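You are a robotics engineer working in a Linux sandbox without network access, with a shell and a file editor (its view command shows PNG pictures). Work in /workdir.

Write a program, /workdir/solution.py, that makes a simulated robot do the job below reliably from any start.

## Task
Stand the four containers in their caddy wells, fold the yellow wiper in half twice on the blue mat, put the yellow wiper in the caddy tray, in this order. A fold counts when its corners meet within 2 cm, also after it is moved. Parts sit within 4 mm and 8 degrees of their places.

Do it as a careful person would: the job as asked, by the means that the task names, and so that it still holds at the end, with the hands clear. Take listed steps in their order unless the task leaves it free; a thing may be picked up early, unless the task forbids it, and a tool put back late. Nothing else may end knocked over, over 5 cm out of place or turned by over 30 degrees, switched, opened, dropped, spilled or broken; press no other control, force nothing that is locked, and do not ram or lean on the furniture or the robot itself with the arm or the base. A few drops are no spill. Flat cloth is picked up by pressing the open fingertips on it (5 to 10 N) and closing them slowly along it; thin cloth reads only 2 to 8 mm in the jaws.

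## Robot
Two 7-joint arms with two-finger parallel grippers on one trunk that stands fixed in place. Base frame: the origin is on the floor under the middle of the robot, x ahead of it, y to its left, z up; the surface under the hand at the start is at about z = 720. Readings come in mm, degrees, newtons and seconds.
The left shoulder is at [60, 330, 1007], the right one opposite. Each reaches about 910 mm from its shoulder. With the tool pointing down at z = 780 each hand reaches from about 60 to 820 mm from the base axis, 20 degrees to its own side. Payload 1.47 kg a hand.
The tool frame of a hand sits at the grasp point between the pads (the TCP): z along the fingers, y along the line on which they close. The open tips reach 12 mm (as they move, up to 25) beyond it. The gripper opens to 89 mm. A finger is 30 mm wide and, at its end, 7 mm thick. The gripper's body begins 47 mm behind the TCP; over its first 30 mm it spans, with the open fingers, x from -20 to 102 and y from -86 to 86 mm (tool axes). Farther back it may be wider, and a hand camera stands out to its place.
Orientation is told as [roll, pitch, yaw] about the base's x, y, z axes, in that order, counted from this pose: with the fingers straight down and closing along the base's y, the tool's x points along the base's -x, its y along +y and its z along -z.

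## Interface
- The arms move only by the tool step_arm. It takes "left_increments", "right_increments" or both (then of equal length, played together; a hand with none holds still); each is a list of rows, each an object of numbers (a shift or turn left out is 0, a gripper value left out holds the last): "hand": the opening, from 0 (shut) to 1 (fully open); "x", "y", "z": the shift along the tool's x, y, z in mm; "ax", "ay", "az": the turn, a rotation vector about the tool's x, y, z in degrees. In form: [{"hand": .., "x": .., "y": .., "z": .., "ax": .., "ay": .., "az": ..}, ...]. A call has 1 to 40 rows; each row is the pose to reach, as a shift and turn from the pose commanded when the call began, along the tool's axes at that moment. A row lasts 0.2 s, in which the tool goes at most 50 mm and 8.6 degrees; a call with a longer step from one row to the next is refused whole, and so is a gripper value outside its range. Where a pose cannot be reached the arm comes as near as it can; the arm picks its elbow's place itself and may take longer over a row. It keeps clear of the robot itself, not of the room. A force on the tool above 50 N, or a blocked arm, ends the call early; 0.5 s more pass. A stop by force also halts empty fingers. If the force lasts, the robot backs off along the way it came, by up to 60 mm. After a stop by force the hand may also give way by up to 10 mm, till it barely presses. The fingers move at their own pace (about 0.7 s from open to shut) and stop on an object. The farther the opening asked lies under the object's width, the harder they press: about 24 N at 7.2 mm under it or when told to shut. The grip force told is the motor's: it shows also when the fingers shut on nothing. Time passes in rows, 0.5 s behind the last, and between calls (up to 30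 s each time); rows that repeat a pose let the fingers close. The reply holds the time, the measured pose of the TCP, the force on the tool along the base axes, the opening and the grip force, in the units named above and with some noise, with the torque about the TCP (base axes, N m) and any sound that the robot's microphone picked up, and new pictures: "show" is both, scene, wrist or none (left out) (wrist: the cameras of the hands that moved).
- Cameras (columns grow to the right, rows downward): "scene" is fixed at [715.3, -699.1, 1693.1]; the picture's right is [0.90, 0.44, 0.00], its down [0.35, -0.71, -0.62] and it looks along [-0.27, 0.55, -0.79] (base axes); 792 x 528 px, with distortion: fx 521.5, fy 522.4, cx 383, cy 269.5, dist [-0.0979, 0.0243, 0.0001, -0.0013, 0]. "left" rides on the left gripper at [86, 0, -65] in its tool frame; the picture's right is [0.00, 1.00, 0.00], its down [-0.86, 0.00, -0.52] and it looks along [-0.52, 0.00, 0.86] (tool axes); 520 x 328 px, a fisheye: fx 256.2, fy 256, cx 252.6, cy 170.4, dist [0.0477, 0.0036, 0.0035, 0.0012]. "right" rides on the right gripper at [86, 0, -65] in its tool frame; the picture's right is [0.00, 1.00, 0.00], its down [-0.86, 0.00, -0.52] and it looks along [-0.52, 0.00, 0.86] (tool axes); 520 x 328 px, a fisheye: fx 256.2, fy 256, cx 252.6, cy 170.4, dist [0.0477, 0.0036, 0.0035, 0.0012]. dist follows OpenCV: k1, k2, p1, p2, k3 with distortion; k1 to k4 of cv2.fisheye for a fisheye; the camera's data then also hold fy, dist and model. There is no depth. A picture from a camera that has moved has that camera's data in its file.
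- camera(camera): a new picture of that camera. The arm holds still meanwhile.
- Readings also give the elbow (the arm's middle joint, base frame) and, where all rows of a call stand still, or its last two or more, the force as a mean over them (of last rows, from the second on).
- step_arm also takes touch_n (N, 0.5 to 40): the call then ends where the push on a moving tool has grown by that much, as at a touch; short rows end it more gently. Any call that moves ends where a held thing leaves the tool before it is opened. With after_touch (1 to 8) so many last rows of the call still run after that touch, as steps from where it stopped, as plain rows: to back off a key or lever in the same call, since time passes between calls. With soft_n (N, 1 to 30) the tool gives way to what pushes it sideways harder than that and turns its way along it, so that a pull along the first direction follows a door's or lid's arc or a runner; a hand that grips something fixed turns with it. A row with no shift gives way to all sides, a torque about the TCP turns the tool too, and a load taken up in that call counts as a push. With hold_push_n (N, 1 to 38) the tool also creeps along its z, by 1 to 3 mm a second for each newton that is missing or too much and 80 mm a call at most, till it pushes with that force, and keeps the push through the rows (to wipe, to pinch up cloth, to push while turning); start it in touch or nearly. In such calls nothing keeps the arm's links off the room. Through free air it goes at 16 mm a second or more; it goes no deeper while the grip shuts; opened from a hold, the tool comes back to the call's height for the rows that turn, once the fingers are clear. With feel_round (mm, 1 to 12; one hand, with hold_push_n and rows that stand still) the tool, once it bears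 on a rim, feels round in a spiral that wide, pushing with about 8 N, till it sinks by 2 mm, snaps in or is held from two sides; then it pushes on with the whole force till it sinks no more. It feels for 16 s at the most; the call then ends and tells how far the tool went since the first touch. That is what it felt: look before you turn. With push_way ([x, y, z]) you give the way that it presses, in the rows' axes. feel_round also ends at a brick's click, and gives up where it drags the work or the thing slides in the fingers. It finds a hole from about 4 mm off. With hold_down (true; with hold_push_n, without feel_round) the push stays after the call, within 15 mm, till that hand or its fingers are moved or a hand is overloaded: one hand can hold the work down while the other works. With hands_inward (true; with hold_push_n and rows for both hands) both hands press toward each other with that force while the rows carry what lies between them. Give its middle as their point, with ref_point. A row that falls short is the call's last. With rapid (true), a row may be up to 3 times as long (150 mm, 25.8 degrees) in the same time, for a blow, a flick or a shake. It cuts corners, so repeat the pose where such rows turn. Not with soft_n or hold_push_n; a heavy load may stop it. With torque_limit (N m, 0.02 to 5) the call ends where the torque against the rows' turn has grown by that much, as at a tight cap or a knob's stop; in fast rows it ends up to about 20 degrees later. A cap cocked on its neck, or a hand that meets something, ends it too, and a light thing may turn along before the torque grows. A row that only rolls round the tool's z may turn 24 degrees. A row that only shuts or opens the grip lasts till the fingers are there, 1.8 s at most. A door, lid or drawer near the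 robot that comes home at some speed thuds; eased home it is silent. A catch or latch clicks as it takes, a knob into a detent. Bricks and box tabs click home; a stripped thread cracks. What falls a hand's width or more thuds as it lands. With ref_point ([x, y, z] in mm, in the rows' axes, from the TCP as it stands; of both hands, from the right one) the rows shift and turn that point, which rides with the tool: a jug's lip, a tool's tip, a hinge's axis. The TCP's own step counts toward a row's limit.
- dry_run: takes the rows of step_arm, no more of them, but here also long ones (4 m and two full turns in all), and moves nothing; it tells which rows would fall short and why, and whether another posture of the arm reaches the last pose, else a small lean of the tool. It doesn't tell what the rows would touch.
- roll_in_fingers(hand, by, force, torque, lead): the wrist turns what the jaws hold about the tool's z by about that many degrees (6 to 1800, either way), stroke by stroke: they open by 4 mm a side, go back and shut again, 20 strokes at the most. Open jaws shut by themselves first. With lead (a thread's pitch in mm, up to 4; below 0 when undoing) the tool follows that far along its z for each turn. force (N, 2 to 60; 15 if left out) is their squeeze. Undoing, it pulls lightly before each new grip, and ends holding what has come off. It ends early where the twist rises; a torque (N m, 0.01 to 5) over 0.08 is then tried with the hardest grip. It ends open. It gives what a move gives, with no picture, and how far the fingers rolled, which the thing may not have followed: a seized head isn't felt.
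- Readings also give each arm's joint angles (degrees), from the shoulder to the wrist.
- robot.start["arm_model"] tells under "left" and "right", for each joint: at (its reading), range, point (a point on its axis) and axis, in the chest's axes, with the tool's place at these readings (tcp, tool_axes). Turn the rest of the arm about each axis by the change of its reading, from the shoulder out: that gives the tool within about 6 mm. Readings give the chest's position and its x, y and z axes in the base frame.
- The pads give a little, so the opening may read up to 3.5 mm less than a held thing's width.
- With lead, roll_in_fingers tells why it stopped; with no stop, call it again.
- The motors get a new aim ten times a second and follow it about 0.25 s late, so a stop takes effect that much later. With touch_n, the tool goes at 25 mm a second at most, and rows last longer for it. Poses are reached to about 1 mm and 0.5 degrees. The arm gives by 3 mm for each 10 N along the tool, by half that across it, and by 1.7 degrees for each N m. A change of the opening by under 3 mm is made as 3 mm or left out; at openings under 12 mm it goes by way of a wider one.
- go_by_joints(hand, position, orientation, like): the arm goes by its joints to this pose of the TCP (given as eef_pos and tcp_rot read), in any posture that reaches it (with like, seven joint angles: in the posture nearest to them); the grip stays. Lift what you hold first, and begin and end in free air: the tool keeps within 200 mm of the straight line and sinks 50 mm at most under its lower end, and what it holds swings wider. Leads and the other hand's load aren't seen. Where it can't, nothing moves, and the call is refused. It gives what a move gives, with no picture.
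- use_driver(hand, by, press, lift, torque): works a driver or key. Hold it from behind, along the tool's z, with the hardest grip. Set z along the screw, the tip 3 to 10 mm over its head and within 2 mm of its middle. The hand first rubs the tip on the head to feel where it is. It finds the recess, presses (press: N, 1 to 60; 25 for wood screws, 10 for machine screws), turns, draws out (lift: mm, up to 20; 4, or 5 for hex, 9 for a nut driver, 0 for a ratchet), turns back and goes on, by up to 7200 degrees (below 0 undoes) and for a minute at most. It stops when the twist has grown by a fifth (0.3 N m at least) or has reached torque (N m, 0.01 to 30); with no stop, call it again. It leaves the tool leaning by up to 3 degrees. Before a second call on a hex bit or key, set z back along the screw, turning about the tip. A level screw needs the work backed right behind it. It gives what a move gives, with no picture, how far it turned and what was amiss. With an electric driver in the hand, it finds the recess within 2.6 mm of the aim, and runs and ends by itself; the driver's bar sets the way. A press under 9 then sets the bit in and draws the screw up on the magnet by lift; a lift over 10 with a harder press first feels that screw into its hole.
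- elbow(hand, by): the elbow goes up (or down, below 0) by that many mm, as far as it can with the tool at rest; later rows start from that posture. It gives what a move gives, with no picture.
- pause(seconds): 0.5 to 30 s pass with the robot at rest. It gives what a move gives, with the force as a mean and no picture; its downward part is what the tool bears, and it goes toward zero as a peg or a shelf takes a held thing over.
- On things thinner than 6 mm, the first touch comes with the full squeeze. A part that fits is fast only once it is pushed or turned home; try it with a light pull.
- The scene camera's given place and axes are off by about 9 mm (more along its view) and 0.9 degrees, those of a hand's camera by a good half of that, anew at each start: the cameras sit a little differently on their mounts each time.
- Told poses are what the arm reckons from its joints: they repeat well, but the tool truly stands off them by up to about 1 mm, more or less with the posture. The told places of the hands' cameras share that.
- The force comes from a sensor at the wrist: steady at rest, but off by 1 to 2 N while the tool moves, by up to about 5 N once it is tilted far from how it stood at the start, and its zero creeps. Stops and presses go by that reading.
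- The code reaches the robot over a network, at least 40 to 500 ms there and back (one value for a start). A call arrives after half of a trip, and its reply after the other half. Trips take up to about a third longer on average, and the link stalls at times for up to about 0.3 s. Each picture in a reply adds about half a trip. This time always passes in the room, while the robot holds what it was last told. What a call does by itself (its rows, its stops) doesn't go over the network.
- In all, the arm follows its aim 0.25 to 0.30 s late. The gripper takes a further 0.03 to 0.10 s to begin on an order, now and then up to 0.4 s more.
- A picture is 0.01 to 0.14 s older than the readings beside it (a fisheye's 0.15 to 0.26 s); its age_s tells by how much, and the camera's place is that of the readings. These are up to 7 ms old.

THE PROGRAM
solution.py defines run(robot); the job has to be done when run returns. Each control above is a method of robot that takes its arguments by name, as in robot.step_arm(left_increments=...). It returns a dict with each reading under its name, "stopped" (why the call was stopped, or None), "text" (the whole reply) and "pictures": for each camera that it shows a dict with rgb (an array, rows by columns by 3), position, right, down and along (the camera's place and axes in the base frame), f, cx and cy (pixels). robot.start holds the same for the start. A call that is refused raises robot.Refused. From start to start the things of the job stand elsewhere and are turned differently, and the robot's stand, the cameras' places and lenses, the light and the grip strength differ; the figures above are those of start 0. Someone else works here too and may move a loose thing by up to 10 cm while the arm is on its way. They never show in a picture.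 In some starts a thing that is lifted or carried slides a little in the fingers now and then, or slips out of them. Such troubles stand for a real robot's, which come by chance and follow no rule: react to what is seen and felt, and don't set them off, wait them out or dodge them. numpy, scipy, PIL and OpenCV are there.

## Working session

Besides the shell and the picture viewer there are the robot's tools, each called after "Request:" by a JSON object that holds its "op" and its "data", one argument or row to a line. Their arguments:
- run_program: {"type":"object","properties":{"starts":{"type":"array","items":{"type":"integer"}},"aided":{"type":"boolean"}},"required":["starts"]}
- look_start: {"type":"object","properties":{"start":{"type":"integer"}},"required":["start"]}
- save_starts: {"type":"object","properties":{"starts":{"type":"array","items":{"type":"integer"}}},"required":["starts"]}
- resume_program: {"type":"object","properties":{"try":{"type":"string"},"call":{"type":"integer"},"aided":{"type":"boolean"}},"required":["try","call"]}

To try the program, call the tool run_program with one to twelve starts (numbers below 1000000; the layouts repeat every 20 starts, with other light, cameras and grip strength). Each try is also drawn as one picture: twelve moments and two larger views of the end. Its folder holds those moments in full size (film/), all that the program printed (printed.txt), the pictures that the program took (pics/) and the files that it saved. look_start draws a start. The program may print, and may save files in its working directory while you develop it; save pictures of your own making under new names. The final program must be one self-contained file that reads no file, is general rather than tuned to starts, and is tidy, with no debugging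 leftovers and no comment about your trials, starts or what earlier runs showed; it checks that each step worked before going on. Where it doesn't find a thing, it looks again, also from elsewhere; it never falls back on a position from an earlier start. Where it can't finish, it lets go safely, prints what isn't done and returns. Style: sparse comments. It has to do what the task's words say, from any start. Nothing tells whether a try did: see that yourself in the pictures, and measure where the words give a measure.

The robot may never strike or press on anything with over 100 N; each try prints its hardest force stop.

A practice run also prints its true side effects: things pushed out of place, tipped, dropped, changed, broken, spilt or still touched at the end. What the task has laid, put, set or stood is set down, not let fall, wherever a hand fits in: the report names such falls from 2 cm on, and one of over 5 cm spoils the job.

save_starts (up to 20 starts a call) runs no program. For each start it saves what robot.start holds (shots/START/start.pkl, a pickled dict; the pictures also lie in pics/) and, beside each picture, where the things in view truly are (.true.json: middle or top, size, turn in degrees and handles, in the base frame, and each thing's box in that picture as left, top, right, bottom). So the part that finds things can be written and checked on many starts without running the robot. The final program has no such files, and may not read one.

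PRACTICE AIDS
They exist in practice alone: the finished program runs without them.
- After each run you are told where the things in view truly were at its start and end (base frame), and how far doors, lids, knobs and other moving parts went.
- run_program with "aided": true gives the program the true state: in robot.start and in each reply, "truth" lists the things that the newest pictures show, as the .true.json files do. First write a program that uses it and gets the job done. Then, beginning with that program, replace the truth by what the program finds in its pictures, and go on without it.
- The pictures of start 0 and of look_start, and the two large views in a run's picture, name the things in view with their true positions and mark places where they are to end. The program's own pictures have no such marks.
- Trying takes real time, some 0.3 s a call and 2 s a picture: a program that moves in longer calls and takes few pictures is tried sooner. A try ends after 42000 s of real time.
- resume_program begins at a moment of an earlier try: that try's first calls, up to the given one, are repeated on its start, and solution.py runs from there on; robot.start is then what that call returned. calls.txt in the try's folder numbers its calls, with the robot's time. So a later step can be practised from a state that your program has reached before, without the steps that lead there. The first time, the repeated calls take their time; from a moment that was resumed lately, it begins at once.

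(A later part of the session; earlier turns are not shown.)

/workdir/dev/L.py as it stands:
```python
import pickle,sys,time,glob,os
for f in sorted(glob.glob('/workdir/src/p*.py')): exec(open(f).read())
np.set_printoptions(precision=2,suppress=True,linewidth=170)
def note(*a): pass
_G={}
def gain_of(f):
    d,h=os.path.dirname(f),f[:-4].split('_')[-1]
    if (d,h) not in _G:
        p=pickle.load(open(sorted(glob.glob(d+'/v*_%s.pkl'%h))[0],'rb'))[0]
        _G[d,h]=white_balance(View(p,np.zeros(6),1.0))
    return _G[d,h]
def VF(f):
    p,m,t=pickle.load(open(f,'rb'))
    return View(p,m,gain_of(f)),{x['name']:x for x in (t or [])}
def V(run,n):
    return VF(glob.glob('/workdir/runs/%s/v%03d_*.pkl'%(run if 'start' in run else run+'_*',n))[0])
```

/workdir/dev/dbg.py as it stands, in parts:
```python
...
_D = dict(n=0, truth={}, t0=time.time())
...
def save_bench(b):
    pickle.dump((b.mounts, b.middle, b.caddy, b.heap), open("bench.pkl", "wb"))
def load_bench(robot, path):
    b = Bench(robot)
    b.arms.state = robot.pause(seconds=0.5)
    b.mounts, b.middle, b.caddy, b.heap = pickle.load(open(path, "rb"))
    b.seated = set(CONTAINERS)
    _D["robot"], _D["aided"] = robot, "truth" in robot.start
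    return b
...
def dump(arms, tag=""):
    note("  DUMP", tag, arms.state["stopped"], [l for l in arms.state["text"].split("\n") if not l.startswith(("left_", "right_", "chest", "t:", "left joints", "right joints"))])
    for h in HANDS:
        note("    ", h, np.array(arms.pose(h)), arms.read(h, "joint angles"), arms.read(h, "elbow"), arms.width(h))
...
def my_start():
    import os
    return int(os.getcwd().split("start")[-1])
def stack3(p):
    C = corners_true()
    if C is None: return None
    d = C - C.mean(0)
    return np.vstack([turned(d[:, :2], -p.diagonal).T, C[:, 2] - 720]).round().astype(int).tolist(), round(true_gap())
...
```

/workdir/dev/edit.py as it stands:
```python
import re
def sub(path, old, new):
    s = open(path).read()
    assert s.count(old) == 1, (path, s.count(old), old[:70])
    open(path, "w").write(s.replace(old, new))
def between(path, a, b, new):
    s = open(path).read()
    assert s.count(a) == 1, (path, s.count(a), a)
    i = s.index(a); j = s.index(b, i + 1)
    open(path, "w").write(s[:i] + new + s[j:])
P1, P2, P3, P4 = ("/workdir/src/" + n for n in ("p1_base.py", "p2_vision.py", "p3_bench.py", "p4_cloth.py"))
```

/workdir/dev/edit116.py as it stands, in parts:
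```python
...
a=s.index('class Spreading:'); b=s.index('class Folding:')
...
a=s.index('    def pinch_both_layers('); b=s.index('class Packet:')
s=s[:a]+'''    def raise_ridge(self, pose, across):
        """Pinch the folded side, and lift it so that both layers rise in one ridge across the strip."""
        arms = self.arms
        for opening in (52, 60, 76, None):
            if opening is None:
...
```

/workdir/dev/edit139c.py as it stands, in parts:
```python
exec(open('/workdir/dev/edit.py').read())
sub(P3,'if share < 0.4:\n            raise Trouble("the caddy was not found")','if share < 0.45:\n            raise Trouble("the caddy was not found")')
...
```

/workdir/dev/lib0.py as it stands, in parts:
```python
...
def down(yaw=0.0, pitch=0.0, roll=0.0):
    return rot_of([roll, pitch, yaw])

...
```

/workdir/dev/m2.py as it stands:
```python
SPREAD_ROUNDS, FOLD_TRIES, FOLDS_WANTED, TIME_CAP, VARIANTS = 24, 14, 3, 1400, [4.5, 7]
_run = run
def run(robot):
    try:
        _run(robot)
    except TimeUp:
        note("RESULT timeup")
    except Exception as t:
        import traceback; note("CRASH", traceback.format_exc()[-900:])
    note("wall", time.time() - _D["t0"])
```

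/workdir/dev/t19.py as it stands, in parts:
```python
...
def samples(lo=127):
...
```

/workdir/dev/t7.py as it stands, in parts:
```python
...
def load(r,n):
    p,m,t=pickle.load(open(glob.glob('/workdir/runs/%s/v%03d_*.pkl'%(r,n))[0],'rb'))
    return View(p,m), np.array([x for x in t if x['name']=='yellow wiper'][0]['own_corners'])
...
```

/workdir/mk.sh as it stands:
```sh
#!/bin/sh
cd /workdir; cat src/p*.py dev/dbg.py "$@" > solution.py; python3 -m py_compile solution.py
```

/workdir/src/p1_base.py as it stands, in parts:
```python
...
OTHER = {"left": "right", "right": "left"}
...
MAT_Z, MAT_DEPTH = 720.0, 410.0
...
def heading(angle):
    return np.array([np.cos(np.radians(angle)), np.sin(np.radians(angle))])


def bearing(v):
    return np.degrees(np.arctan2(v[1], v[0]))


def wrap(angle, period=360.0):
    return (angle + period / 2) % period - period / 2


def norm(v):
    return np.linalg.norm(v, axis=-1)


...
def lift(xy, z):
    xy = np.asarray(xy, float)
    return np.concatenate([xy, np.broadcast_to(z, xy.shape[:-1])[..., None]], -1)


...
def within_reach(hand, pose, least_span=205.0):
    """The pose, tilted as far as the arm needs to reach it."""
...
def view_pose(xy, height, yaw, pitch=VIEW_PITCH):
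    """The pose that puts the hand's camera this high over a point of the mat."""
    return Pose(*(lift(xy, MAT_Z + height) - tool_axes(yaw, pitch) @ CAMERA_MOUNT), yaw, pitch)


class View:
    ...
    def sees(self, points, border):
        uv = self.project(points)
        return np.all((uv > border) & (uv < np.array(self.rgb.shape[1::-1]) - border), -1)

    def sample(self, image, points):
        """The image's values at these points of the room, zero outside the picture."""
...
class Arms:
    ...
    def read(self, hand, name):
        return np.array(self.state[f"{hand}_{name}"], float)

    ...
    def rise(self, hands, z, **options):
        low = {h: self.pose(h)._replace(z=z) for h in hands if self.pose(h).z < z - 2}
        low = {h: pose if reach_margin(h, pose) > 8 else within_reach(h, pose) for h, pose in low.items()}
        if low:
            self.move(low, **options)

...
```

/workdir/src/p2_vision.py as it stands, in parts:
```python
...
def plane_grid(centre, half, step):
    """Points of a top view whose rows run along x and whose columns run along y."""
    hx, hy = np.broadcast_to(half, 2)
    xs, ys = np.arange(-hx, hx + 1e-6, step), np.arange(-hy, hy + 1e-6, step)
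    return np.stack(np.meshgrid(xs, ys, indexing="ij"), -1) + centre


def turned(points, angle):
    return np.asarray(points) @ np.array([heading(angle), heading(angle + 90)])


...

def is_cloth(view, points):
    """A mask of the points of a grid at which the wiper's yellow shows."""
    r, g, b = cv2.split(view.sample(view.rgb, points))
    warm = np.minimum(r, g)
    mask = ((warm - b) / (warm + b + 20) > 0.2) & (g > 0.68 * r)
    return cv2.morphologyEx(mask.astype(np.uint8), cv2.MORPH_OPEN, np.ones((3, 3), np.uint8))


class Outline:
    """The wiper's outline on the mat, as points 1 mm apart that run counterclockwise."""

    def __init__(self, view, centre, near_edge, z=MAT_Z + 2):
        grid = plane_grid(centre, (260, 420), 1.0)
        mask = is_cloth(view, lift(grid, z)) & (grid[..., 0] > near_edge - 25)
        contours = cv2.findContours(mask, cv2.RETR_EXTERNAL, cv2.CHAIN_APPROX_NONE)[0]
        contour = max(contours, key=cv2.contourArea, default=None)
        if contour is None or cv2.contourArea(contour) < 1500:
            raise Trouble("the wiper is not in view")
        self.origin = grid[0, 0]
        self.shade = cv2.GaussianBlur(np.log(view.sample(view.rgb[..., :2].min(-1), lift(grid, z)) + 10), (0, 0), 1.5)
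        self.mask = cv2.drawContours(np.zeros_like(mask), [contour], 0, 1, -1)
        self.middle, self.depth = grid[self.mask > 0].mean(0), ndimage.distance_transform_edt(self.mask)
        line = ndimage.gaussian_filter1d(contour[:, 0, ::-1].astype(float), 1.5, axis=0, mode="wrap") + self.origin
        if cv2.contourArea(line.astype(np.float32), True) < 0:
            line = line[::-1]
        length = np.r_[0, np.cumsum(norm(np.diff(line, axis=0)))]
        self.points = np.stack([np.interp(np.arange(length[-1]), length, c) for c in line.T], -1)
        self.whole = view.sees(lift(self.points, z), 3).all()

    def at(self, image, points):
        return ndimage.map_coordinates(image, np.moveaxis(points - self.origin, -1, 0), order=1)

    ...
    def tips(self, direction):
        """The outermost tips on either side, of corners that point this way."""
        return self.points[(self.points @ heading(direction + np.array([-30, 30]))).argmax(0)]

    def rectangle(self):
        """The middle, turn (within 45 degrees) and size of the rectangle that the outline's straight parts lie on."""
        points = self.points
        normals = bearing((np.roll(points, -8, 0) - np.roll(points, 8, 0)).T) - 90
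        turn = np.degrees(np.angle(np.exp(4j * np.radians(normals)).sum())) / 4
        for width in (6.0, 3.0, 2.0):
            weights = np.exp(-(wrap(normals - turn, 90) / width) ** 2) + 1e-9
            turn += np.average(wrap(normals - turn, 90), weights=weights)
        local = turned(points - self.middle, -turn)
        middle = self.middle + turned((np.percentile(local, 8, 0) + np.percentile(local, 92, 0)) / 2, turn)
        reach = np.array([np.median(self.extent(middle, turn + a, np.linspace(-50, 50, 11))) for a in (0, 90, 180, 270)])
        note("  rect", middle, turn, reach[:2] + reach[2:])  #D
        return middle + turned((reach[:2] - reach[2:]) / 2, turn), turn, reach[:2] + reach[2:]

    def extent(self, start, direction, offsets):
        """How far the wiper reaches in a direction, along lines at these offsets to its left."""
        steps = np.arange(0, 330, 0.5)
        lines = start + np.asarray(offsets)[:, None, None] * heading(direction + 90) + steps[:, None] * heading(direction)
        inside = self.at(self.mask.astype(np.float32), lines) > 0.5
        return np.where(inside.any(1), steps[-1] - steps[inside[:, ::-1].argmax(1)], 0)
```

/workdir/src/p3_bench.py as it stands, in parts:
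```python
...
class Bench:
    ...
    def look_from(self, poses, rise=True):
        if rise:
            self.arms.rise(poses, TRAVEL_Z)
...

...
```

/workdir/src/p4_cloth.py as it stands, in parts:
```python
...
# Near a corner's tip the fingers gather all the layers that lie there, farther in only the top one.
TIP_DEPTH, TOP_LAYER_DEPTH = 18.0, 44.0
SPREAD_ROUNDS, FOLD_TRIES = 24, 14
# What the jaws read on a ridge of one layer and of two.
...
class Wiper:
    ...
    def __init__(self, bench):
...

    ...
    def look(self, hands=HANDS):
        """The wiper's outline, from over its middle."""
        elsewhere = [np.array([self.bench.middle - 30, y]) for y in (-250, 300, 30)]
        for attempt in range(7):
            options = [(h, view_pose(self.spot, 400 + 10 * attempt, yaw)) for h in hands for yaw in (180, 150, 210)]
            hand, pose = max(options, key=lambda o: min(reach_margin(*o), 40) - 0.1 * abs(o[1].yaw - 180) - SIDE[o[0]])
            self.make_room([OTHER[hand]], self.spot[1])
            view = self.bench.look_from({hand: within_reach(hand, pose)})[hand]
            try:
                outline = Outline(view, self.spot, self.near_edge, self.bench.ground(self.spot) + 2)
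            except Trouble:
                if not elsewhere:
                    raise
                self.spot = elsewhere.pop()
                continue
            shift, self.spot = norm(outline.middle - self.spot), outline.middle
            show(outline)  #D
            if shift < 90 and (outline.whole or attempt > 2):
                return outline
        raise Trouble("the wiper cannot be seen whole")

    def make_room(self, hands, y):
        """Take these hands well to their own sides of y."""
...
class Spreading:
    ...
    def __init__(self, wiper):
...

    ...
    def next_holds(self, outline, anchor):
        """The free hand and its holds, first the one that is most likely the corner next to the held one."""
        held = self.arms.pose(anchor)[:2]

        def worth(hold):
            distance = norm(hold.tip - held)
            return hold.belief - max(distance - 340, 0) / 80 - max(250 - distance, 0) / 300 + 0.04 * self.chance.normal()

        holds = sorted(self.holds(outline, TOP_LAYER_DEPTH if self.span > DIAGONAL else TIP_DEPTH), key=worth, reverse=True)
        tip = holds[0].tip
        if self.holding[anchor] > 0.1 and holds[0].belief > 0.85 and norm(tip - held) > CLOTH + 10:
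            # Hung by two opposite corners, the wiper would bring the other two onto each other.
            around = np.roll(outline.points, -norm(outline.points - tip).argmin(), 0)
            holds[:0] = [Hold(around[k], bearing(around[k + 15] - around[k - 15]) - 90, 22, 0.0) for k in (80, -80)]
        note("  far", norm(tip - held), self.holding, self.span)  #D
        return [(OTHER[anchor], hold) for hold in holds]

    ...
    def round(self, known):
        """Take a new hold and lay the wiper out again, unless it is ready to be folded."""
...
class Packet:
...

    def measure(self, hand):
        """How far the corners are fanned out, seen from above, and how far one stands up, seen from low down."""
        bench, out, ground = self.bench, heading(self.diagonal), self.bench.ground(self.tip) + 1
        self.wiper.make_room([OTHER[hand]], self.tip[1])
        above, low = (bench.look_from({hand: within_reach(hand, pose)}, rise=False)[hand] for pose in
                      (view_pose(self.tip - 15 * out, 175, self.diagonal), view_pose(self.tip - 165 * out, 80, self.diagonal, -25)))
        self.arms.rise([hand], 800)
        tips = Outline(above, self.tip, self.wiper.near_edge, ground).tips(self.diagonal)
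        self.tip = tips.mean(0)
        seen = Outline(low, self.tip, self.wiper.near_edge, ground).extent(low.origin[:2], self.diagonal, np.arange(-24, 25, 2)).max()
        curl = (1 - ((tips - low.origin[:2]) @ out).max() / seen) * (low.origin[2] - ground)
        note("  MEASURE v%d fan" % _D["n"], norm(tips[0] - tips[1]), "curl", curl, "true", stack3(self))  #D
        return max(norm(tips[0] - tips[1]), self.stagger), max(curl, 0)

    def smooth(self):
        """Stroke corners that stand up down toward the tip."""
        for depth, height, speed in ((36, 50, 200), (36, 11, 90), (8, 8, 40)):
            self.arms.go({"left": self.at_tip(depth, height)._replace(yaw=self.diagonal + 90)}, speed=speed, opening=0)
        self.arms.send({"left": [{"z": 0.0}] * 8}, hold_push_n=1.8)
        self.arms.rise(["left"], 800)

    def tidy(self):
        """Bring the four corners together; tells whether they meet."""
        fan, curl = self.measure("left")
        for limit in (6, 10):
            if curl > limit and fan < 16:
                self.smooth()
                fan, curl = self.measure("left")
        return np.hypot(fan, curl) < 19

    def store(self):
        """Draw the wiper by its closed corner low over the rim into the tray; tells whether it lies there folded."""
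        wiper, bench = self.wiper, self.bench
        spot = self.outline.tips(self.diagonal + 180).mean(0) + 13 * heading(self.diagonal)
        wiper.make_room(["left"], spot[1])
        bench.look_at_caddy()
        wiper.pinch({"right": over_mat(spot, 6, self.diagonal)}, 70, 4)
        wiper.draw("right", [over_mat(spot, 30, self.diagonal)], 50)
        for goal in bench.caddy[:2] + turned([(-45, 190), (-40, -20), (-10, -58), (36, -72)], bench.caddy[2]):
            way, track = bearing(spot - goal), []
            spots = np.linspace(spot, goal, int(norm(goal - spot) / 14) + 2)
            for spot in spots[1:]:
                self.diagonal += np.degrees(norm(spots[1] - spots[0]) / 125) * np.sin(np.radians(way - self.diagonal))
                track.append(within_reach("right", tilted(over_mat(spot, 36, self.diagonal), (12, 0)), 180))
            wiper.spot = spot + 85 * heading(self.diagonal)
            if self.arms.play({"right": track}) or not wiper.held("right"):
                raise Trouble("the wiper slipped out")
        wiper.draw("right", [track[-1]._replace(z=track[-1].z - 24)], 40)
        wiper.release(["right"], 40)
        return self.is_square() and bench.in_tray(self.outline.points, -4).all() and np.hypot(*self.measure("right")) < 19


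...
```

View /workdir/dev/m.png

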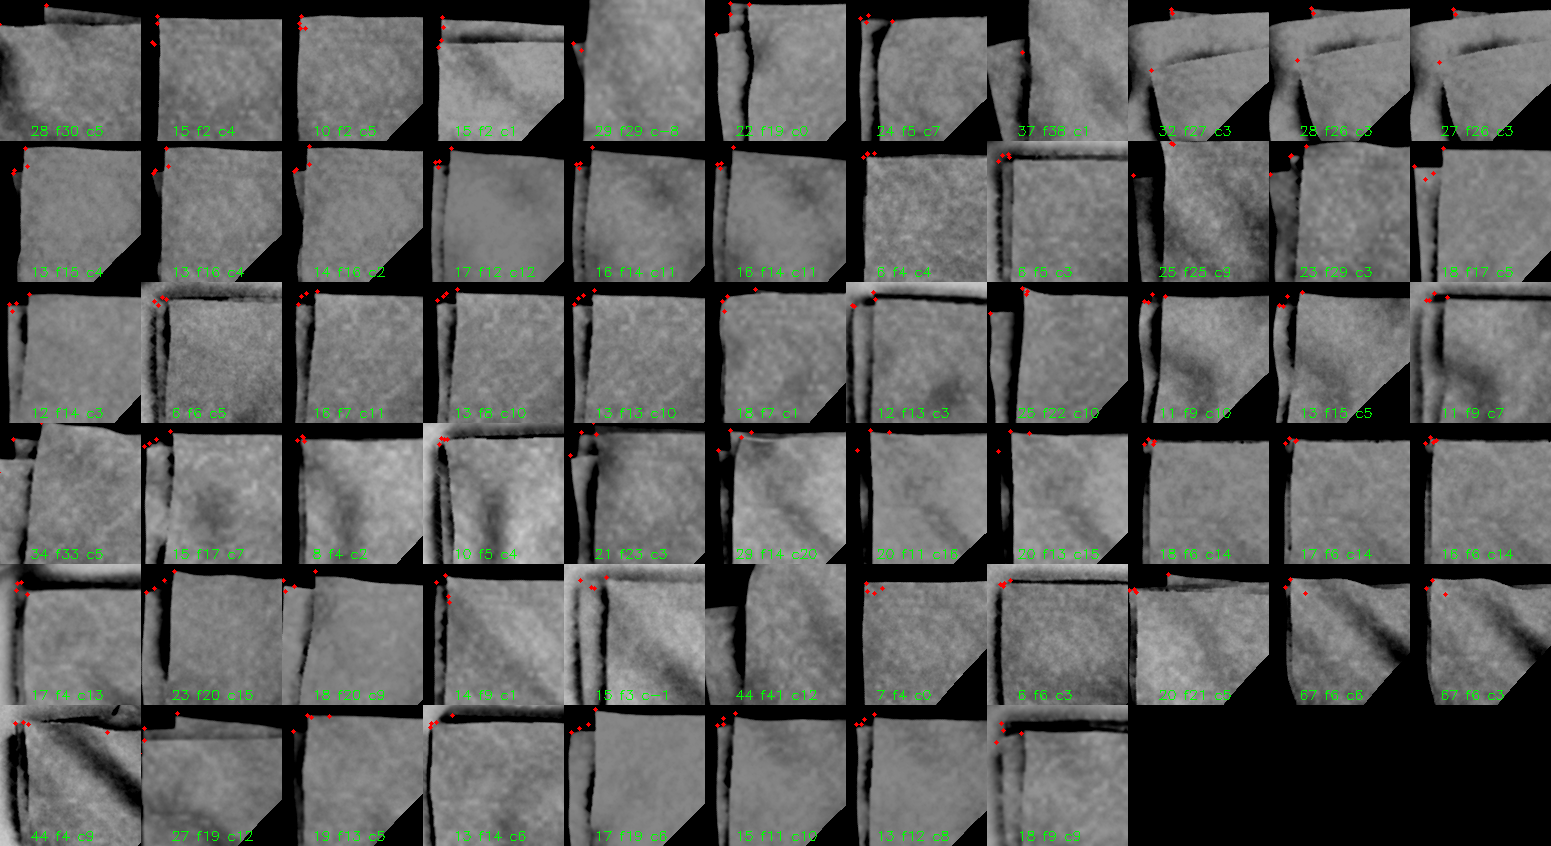

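```bash
cd /workdir; cat > dev/t20.py <<'E'
__name__='x'
exec(open('dev/t19.py').read())
def cloth2(view, points, th):
    r, g, b = cv2.split(view.sample(view.rgb, points))
    warm = np.minimum(r, g)
    mask = ((warm - b) / (warm + b + 20) > th) & (g > 0.68 * r)
    return cv2.morphologyEx(mask.astype(np.uint8), cv2.MORPH_OPEN, np.ones((3, 3), np.uint8))
rows=[]
for run,n,above,low,C,tip,diag,g,fan,curl in samples():
    is_cloth=lambda v,p: cloth2(v,p,0.2)
    top=Outline(above,tip,100,g); tips=top.tips(diag); tip=tips.mean(0)
    P=plane_grid(tip,70,2.0).reshape(-1,2)
    P=P[(top.at(top.depth,P)>16)&(norm(P-tip)<70)]
    L=plane_grid([36,36],18,2.0).reshape(-1,2); L=L[L.sum(1)<88]; P=tip+turned(L,diag+135); P=P[above.sees(lift(P,g),6)]
    s=top.at(top.shade,P)
    cs=[]
    for th in (0.2,0.14,0.1):
        is_cloth=lambda v,p: cloth2(v,p,th)
        seen = Outline(low, tip, tip[0]-60, g).extent(low.origin[:2], diag, np.arange(-24, 25, 2)).max()
        cs.append((1 - ((tips - low.origin[:2]) @ heading(diag)).max() / seen) * (low.origin[2] - g))
    rows.append((np.ptp(s),run,n,g,'ptp %.2f std %.3f'%(np.ptp(s),s.std()),'fan',fan,np.round(cs),'z',C[:,2].max()-g,'true',round(norm(C[:,None]-C).max())))
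for r in sorted(rows,key=lambda r:-r[0]): print(*r[1:])
E
python3 dev/t20.py
```

```text
138_start34 89 725 ptp 0.30 std 0.075 fan 4.82 [10. 10. 11.] z 9.0 true 45
138_start34 85 721 ptp 0.29 std 0.063 fan 6.86 [4. 5. 5.] z 4.0 true 67
138_start34 83 721 ptp 0.29 std 0.062 fan 6.83 [7. 7. 7.] z 6.0 true 67
138_start20 93 725 ptp 0.23 std 0.066 fan 5.74 [ 4.  9. 10.] z 10.0 true 10
138_start32 63 725 ptp 0.19 std 0.043 fan 3.75 [2. 7. 8.] z 11.0 true 16
137_start22 72 721 ptp 0.18 std 0.037 fan 25.6 [ 9. 10. 10.] z 9.0 true 26
138_start20 89 721 ptp 0.17 std 0.049 fan 4.7 [5. 7. 7.] z 8.0 true 8
137_start31 58 725 ptp 0.17 std 0.045 fan 9.64 [8. 9. 9.] z 7.0 true 12
137_start31 52 721 ptp 0.16 std 0.046 fan 9.51 [10. 11. 11.] z 6.0 true 12
138_start26 53 721 ptp 0.15 std 0.038 fan 14.03 [20. 20. 21.] z 25.0 true 29
127_start9 52 721 ptp 0.15 std 0.031 fan 38.01 [3. 3. 4.] z 4.0 true 38
137_start37 73 721 ptp 0.15 std 0.034 fan 17.09 [8. 9. 9.] z 9.0 true 16
131_start14 7 721 ptp 0.15 std 0.024 fan 27.37 [3. 4. 4.] z 10.0 true 33
138_start36 55 721 ptp 0.15 std 0.033 fan 19.24 [12. 13. 13.] z 17.0 true 28
127_start14 77 721 ptp 0.14 std 0.034 fan 2.82 [2. 3. 3.] z 5.0 true 15
138_start32 59 721 ptp 0.14 std 0.041 fan 9.64 [1. 6. 7.] z 6.0 true 14
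127_start19 84 721 ptp 0.14 std 0.018 fan 19.01 [-0.  1.  1.] z 5.0 true 22
137_start28 63 725 ptp 0.13 std 0.029 fan 13.98 [3. 4. 5.] z 4.0 true 13
138_start26 57 721 ptp 0.13 std 0.032 fan 13.8 [15. 16. 16.] z 17.0 true 20
138_start38 131 725 ptp 0.13 std 0.023 fan 14.97 [7. 7. 8.] z 6.0 true 14
138_start26 55 721 ptp 0.13 std 0.031 fan 11.73 [16. 16. 17.] z 17.0 true 20
137_start21 54 721 ptp 0.12 std 0.025 fan 14.6 [11. 11. 12.] z 13.0 true 17
137_start21 52 721 ptp 0.12 std 0.026 fan 14.47 [12. 12. 12.] z 13.0 true 17
138_start34 71 721 ptp 0.12 std 0.027 fan 21.86 [6. 7. 7.] z 8.0 true 20
137_start31 54 721 ptp 0.12 std 0.032 fan 15.55 [6. 7. 7.] z 5.0 true 14
131_start14 10 721 ptp 0.12 std 0.019 fan 26.43 [3. 4. 4.] z 10.0 true 28
137_start21 50 721 ptp 0.11 std 0.025 fan 12.78 [13. 13. 13.] z 14.0 true 17
127_start16 53 721 ptp 0.11 std 0.024 fan 29.1 [2. 3. 4.] z 1.0 true 29
138_start33 78 721 ptp 0.11 std 0.027 fan 41.93 [13. 13. 13.] z 20.0 true 45
131_start14 12 721 ptp 0.11 std 0.022 fan 26.67 [3. 4. 4.] z 9.0 true 28
138_start34 58 725 ptp 0.10 std 0.023 fan 6.56 [3. 4. 4.] z 4.0 true 6
138_start27 98 721 ptp 0.09 std 0.016 fan 20.36 [15. 16. 16.] z 17.0 true 23
138_start38 127 721 ptp 0.09 std 0.016 fan 13.11 [6. 7. 7.] z 7.0 true 20
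137_start28 59 721 ptp 0.09 std 0.018 fan 7.56 [1. 3. 3.] z 1.0 true 19
138_start30 77 721 ptp 0.09 std 0.018 fan 20.99 [ 9. 10. 10.] z 8.0 true 18
137_start23 67 721 ptp 0.09 std 0.018 fan 29.27 [4. 4. 5.] z 2.0 true 23
137_start24 72 725 ptp 0.09 std 0.017 fan 6.67 [6. 6. 7.] z 6.0 true 7
138_start27 76 725 ptp 0.08 std 0.016 fan 4.68 [14. 14. 15.] z 16.0 true 17
137_start33 66 721 ptp 0.08 std 0.016 fan 33.27 [5. 7. 7.] z 8.0 true 34
127_start12 60 721 ptp 0.08 std 0.020 fan 2.82 [6. 7. 7.] z 6.0 true 15
127_start6 56 721 ptp 0.08 std 0.016 fan 5.74 [7. 8. 8.] z 20.0 true 24
138_start20 104 721 ptp 0.08 std 0.019 fan 23.03 [4. 4. 5.] z 7.0 true 22
127_start10 63 721 ptp 0.08 std 0.014 fan 30.37 [6. 7. 7.] z 7.0 true 29
137_start22 54 721 ptp 0.08 std 0.015 fan 4.64 [4. 5. 6.] z 6.0 true 7
138_start39 82 721 ptp 0.07 std 0.015 fan 11.57 [10. 11. 11.] z 13.0 true 15
138_start39 84 721 ptp 0.07 std 0.014 fan 12.36 [9. 9. 9.] z 11.0 true 13
138_start27 68 721 ptp 0.07 std 0.014 fan 6.72 [15. 15. 15.] z 18.0 true 18
138_start39 88 725 ptp 0.07 std 0.016 fan 9.44 [10. 10. 11.] z 13.0 true 18
138_start27 72 721 ptp 0.07 std 0.015 fan 6.69 [14. 14. 14.] z 16.0 true 16
138_start27 70 721 ptp 0.07 std 0.014 fan 6.74 [14. 15. 15.] z 17.0 true 17
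127_start14 60 721 ptp 0.07 std 0.014 fan 2.85 [7. 8. 9.] z 10.0 true 11
138_start39 63 721 ptp 0.06 std 0.014 fan 19.37 [7. 8. 8.] z 8.0 true 18
137_start25 64 721 ptp 0.06 std 0.012 fan 13.46 [10. 10. 11.] z 12.0 true 14
137_start25 62 721 ptp 0.06 std 0.012 fan 8.67 [11. 11. 11.] z 12.0 true 13
137_start24 57 721 ptp 0.06 std 0.011 fan 17.84 [6. 6. 6.] z 7.0 true 18
137_start28 78 721 ptp 0.06 std 0.013 fan 22.16 [11. 11. 11.] z 14.0 true 25
132_start14 10 721 ptp 0.06 std 0.012 fan 16.39 [1. 3. 4.] z 4.0 true 14
137_start24 68 721 ptp 0.06 std 0.010 fan 14.95 [4. 5. 5.] z 4.0 true 12
138_start34 54 721 ptp 0.06 std 0.015 fan 4.7 [1. 2. 3.] z 3.0 true 8
132_start14 8 721 ptp 0.06 std 0.013 fan 16.06 [4. 6. 6.] z 7.0 true 14
137_start25 60 721 ptp 0.06 std 0.012 fan 7.75 [12. 13. 13.] z 15.0 true 17
137_start22 58 725 ptp 0.05 std 0.012 fan 5.77 [4. 4. 5.] z 6.0 true 7
132_start14 5 721 ptp 0.05 std 0.012 fan 15.89 [4. 6. 6.] z 7.0 true 13
```

```bash
cd /workdir; cat > dev/edit139d.py <<'E'
exec(open('/workdir/dev/edit.py').read())
sub(P2,'def is_cloth(view, points):','def is_cloth(view, points, palest):')
sub(P2,'(warm + b + 20) > 0.2)','(warm + b + 20) > palest)')
sub(P2,'def __init__(self, view, centre, near_edge, z=MAT_Z + 2):','def __init__(self, view, centre, near_edge, z=MAT_Z + 2, palest=0.2):')
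sub(P2,'is_cloth(view, lift(grid, z)) &','is_cloth(view, lift(grid, z), palest) &')
sub(P2,'''        self.whole = view.sees(lift(self.points, z), 3).all()
''','''        self.shown = view.sees(lift(self.points, z), 3)
''')
sub(P4,'outline.whole or','outline.shown.all() or')
sub(P2,'''    def rectangle(self):''','''    def is_plain(self, tip, direction):
        """Whether the cloth near a tip is free of the shadow and the bulges that a corner turned in under it makes."""
        inside = plane_grid([36, 36], 18, 2.0).reshape(-1, 2)
        shade = self.at(self.shade, tip + turned(inside[inside.sum(1) < 88], direction + 135))
        ahead, behind = np.roll(self.points, -10, 0) - self.points, self.points - np.roll(self.points, 10, 0)
        bends, left = wrap(bearing(ahead.T) - bearing(behind.T)), (self.points - tip) @ heading(direction + 90) > 0
        near = (np.abs(norm(self.points - tip) - 55) < 31) & ndimage.minimum_filter1d(self.shown, 41, mode="wrap")
        waves = sum(np.ptp(np.r_[0, bends[near & side]]) for side in (left, ~left))
        note("  PLAIN", np.ptp(shade), waves)  #D
        return np.ptp(shade) < 0.24 and waves < 50

    def rectangle(self):''')
between(P4,'    def measure(self, hand):','    def smooth(self)','''    def measure(self, hand):
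        """How far the corners are fanned out, seen from above, and how far one stands up, seen from low down."""
        bench, out, ground = self.bench, heading(self.diagonal), self.bench.ground(self.tip) + 1
        self.wiper.make_room([OTHER[hand]], self.tip[1])
        poses = view_pose(self.tip - 8 * out, 175, self.diagonal), view_pose(self.tip - 165 * out, 80, self.diagonal, -25)
        above, low = (bench.look_from({hand: within_reach(hand, pose)}, rise=False)[hand] for pose in poses)
        self.arms.rise([hand], 800)
        top, side = (Outline(v, self.tip, self.wiper.near_edge, ground, palest) for v, palest in ((above, 0.2), (low, 0.14)))
        tips = top.tips(self.diagonal)
        self.tip = tips.mean(0)
        seen = side.extent(low.origin[:2], self.diagonal, np.arange(-24, 25, 2)).max(initial=1)
        curl = (1 - ((tips - low.origin[:2]) @ out).max() / seen) * (low.origin[2] - ground)
        note("  MEASURE v%d fan" % _D["n"], norm(tips[0] - tips[1]), "curl", curl, "true", stack3(self))  #D
        return max(norm(tips[0] - tips[1]), self.stagger) if top.is_plain(self.tip, self.diagonal) else np.inf, abs(curl)

''')
sub(P4,'view_pose(self.tip - 8 * out, 175','view_pose(self.tip - 22 * out, 175')
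sub(P4,'return np.hypot(fan, curl) < 19','return np.hypot(fan, curl) < 20')
sub(P4,'np.hypot(*self.measure("right")) < 19','np.hypot(*self.measure("right")) < 17')
sub(P4,'for limit in (6, 10):','for limit in (9, 12):')
E
python3 dev/edit139d.py; cat > dev/t21.py <<'E'
__name__='x'
exec(open('dev/t19.py').read())
R=[]
def note(*a): R.append(a[1:])
out=[]
for run,n,above,low,C,tip,diag,g,fan,curl in samples():
    top=Outline(above,tip,100,g); tip=top.tips(diag).mean(0)
    ok=top.is_plain(tip,diag)
    far=max(d for d in range(40,120) if above.sees(lift(tip-d*heading(diag)+18*heading(diag+90),g),0))
    if not ok or R[-1][1]>38 or R[-1][0]>0.18: print(run,n,ok,np.round(R[-1],2),fan,round(norm(C[:,None]-C).max()),far,(above.origin[:2]-tip)@heading(diag))
E
python3 dev/t21.py
```

```text
127_start9 52 False [ 0.15 66.36] 38.01 38 92 -43.0298202101624
131_start14 7 False [ 0.19 53.27] 27.37 33 63 -59.076549788491775
131_start14 10 True [ 0.12 42.92] 26.43 28 66 -58.99747243062878
131_start14 12 True [ 0.11 38.45] 26.67 28 64 -56.87787503557847
132_start14 5 True [ 0.05 41.22] 15.89 13 68 -55.301451956945186
132_start14 10 True [ 0.06 40.09] 16.39 14 66 -53.41603390671467
137_start23 67 True [ 0.09 48.9 ] 29.27 23 102 -25.46693827482092
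137_start31 54 False [ 0.28 35.7 ] 15.55 14 62 -32.35335633992069
137_start33 66 False [ 0.08 55.76] 33.27 34 89 -12.818578063260194
138_start20 93 True [ 0.23 19.  ] 5.74 10 96 -18.41953358562212
138_start27 98 True [ 0.09 41.15] 20.36 23 91 -24.400860968645734
138_start32 63 True [ 0.19 15.23] 3.75 16 97 -17.597233997531408
138_start33 78 False [ 0.11 74.3 ] 41.93 45 92 -14.19079014525277
138_start34 83 False [ 0.29 56.58] 6.83 67 69 -48.82453132264735
138_start34 85 False [ 0.29 63.44] 6.86 67 66 -48.28370701099908
138_start34 89 False [ 0.3  93.51] 4.82 45 85 -10.160723053824801
```

```bash
cd /workdir; python3 - <<'E'
exec(open('/workdir/dev/edit.py').read())
sub(P2,'''        self.shown = view.sees(lift(self.points, z), 3)
''','''        self.view, self.z = view, z

    def shown(self, points, border):
        return self.view.sees(lift(points, self.z), border)
''')
sub(P4,'outline.shown.all() or','outline.shown(outline.points, 3).all() or')
sub(P2,'''        shade = self.at(self.shade, tip + turned(inside[inside.sum(1) < 88], direction + 135))
''','''        inside = tip + turned(inside[inside.sum(1) < 88], direction + 135)
        shade = self.at(self.shade, np.vstack([inside[0], inside[self.shown(inside, 9)]]))
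''')
sub(P2,'ndimage.minimum_filter1d(self.shown, 41, mode="wrap")','self.shown(self.points, 22)')
sub(P4,'TIP_DEPTH,\n                      c.quality','tip_depth(),\n                      c.quality')
sub(P4,'else TIP_DEPTH), key','else tip_depth()), key')
open('dev/dbg.py','a').write('def tip_depth():\n    return (18.0, 26.0)[my_start() % 2]\n')
sub('dev/dbg.py','pickle.dump((b.mounts, b.middle, b.caddy, b.heap), open("bench.pkl", "wb"))','pickle.dump((b.mounts, b.middle, b.caddy, b.heap, b.gains, b.ends), open("bench.pkl", "wb"))')
sub('dev/dbg.py','b.mounts, b.middle, b.caddy, b.heap = pickle.load(open(path, "rb"))','b.mounts, b.middle, b.caddy, b.heap, *more = pickle.load(open(path, "rb"))\n    if more: b.gains, b.ends = more')
E
python3 dev/t21.py; cat dev/mock.py | head -60; sed -i '1s/.*/SPREAD_ROUNDS, FOLD_TRIES, FOLDS_WANTED, TIME_CAP, VARIANTS = 24, 14, 3, 1350, [5.5, 7]/' dev/m2.py; ./mk.sh dev/m2.py; python3 -m pyflakes solution.py 2>&1 | head
```

```text
127_start9 52 False [ 0.15 66.36] 38.01 38 92 -43.0298202101624
131_start14 7 False [ 0.15 53.27] 27.37 33 63 -59.076549788491775
131_start14 10 True [ 0.12 42.92] 26.43 28 66 -58.99747243062878
131_start14 12 True [ 0.11 38.45] 26.67 28 64 -56.87787503557847
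132_start14 5 True [ 0.05 41.22] 15.89 13 68 -55.301451956945186
132_start14 10 True [ 0.06 40.09] 16.39 14 66 -53.41603390671467
137_start23 67 True [ 0.09 48.9 ] 29.27 23 102 -25.46693827482092
137_start33 66 False [ 0.08 55.76] 33.27 34 89 -12.818578063260194
138_start20 93 True [ 0.23 19.  ] 5.74 10 96 -18.41953358562212
138_start27 98 True [ 0.09 41.15] 20.36 23 91 -24.400860968645734
138_start32 63 True [ 0.19 15.23] 3.75 16 97 -17.597233997531408
138_start33 78 False [ 0.11 74.3 ] 41.93 45 92 -14.19079014525277
138_start34 83 False [ 0.29 56.58] 6.83 67 69 -48.82453132264735
138_start34 85 False [ 0.26 63.44] 6.86 67 66 -48.28370701099908
138_start34 89 False [ 0.3  93.51] 4.82 45 85 -10.160723053824801
import sys,os,pickle,glob
os.makedirs('/tmp/mock_start0',exist_ok=True); os.chdir('/tmp/mock_start0')
exec(open('/workdir/solution.py').read())
PIC=pickle.load(open('/workdir/runs/115_start5/v047_right.pkl','rb'))[0]
FOLDS_WANTED=1
def note(*a): print(*[("%.2f" % x if isinstance(x, (float, np.floating)) else x) for x in a])
class Mock:
    class Refused(Exception): pass
    def __init__(s):
        s.p={'left':np.array([380,550,1020.]),'right':np.array([380,-480,1020.])}; s.R={h:tool_axes(180) for h in HANDS}
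        s.w={h:89. for h in HANDS}; s.t=0; s.j={h:0. for h in HANDS}; s.poly=None; s.start=s.reply()
    def pose(s,h):
        r,p,y=Rotation.from_matrix(s.R[h]*[-1,1,-1]).as_euler('xyz',degrees=True); return Pose(*s.p[h],y,p,r)
    def reply(s):
        d=dict(t=s.t,stopped=None,text='')
        for h in HANDS:
            q=s.pose(h); gap=norm(s.p['left']-s.p['right'])
            d.update({h+'_eef_pos':s.p[h].copy(),h+'_tcp_rot':[q.roll,q.pitch,q.yaw],h+'_grip_width':s.w[h],h+'_gripper_force':20,h+'_force':[0,-SIDE[h]*2*(gap>268),0],h+'_joint angles':[0]*6+[SIDE[h]*s.j[h]],h+'_elbow':SHOULDER[h]})
        return d
    def step_arm(s,**k):
        base={h:(s.p[h].copy(),s.R[h].copy()) for h in HANDS}; warn=set()
        n=max(len(k.get(h+'_increments',[])) for h in HANDS)
        for i in range(n):
            for h in HANDS:
                if h+'_increments' not in k: continue
                r=k[h+'_increments'][i]; p,R=base[h]
                s.p[h]=p+R@[r.get(a,0) for a in 'xyz']; s.R[h]=R@Rotation.from_rotvec([r.get('a'+a,0) for a in 'xyz'],degrees=True).as_matrix()
                if 'hand' in r: s.w[h]=max(r['hand']*89,np.random.choice([3.5,3.5,9]))
                q=s.pose(h); s.j[h]+=wrap(wrist_turn(h,q)-s.j[h])
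                if not 168<arm_span(h,q)<649: warn.add((h,'span',int(arm_span(h,q))//10*10))
                if abs(s.j[h])>160: warn.add((h,'wrist',int(s.j[h])//10*10))
                if q.x<178 and abs(q.y)<120 and q.z<1100 : warn.add((h,'body',int(q.x)//20*20))
                g=B.clearance([q],44,B.obstacles())[0]
                if g<6: warn.add((h,'gap',int(g)))
            L,Rr=s.pose('left'),s.pose('right')
            pts=np.concatenate([np.array(list(itertools.product(np.linspace(lo[0],hi[0],5),np.linspace(-hi[1],hi[1],5),np.linspace(lo[2],hi[2],5)))) for lo,hi in hand_boxes(10)])@s.R['left'].T+s.p['left']
            m=B.middle; B.middle=2000; g=B.clearance([Rr],10,pts)[0]; B.middle=m
            if g<8: warn.add(('hands',int(g)))
        if warn: print('     WARN',sorted(warn,key=str),[np.round(s.pose(h)).astype(int).tolist() for h in HANDS],[f.name for f in __import__('traceback').extract_stack()[-7:-3]])
        s.t+=0.2*n+0.7
        return s.reply()
    def go_by_joints(s,hand,position,orientation,like):
        s.p[hand]=np.array(position); s.R[hand]=tool_axes(180); return s.reply()
    def camera(s,camera):
        R=s.R[camera]; pic=dict(PIC,position=s.p[camera]+R@CAMERA_MOUNT,right=R@[0,1,0],down=R@unit(np.array([-.86,0,-.52])),along=R@unit(np.array([-.52,0,.86])))
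        v=View(pic); poly=np.array(s.poly(),float)
        pts=np.concatenate([np.linspace(a,b,30) for a,b in zip(poly,np.roll(poly,-1,0))])
        im=np.zeros((328,520,3),np.uint8); im[:]=(85,125,170)
        cv2.fillPoly(im,[(v.project(lift(pts,722))*16).astype(np.int32)],(200,170,40),cv2.LINE_AA,4)
        return dict(pictures={camera:dict(pic,rgb=im)})
def box(c,a,hx,hy): return np.array(c)+turned([(-hx,-hy),(hx,-hy),(hx,hy),(-hx,hy)],a)
for mx,my in eval(sys.argv[1]):
    print('=====',mx,my)
    M=Mock(); B=Bench(M); B.middle=mx; B.caddy=np.array([mx-60,my-310,0.]); B.seated=set(CONTAINERS); B.heap=np.array([[mx-30.,my]])
    st=dict(n=0,poly=box((mx-30,my),30,80,90))
    M.poly=lambda: st['poly']
    def wrapf(cls,name,after):
        f=cls.__dict__.get('_o'+name) or getattr(cls,name); setattr(cls,'_o'+name,f)
        def g(self,*a):
            r=f(self,*a); after(self,r,*a); return r
python3.13: No module named pyflakes
```

```bash
cd /workdir; ls; wc -l src/*.py solution.py; cat mk.sh; cat dev/m2.py
```

```text
__pycache__
dev
mk.sh
pics
runs
shots
solution.py
src
start0
   281 src/p1_base.py
   408 src/p2_vision.py
   548 src/p3_bench.py
   637 src/p4_cloth.py
  2007 solution.py
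  3881 total
#!/bin/sh
cd /workdir; cat src/p*.py dev/dbg.py "$@" > solution.py; python3 -m py_compile solution.py
SPREAD_ROUNDS, FOLD_TRIES, FOLDS_WANTED, TIME_CAP, VARIANTS = 24, 14, 3, 1350, [5.5, 7]
_run = run
def run(robot):
    try:
        _run(robot)
    except TimeUp:
        note("RESULT timeup")
    except Exception as t:
        import traceback; note("CRASH", traceback.format_exc()[-900:])
    note("wall", time.time() - _D["t0"])
```

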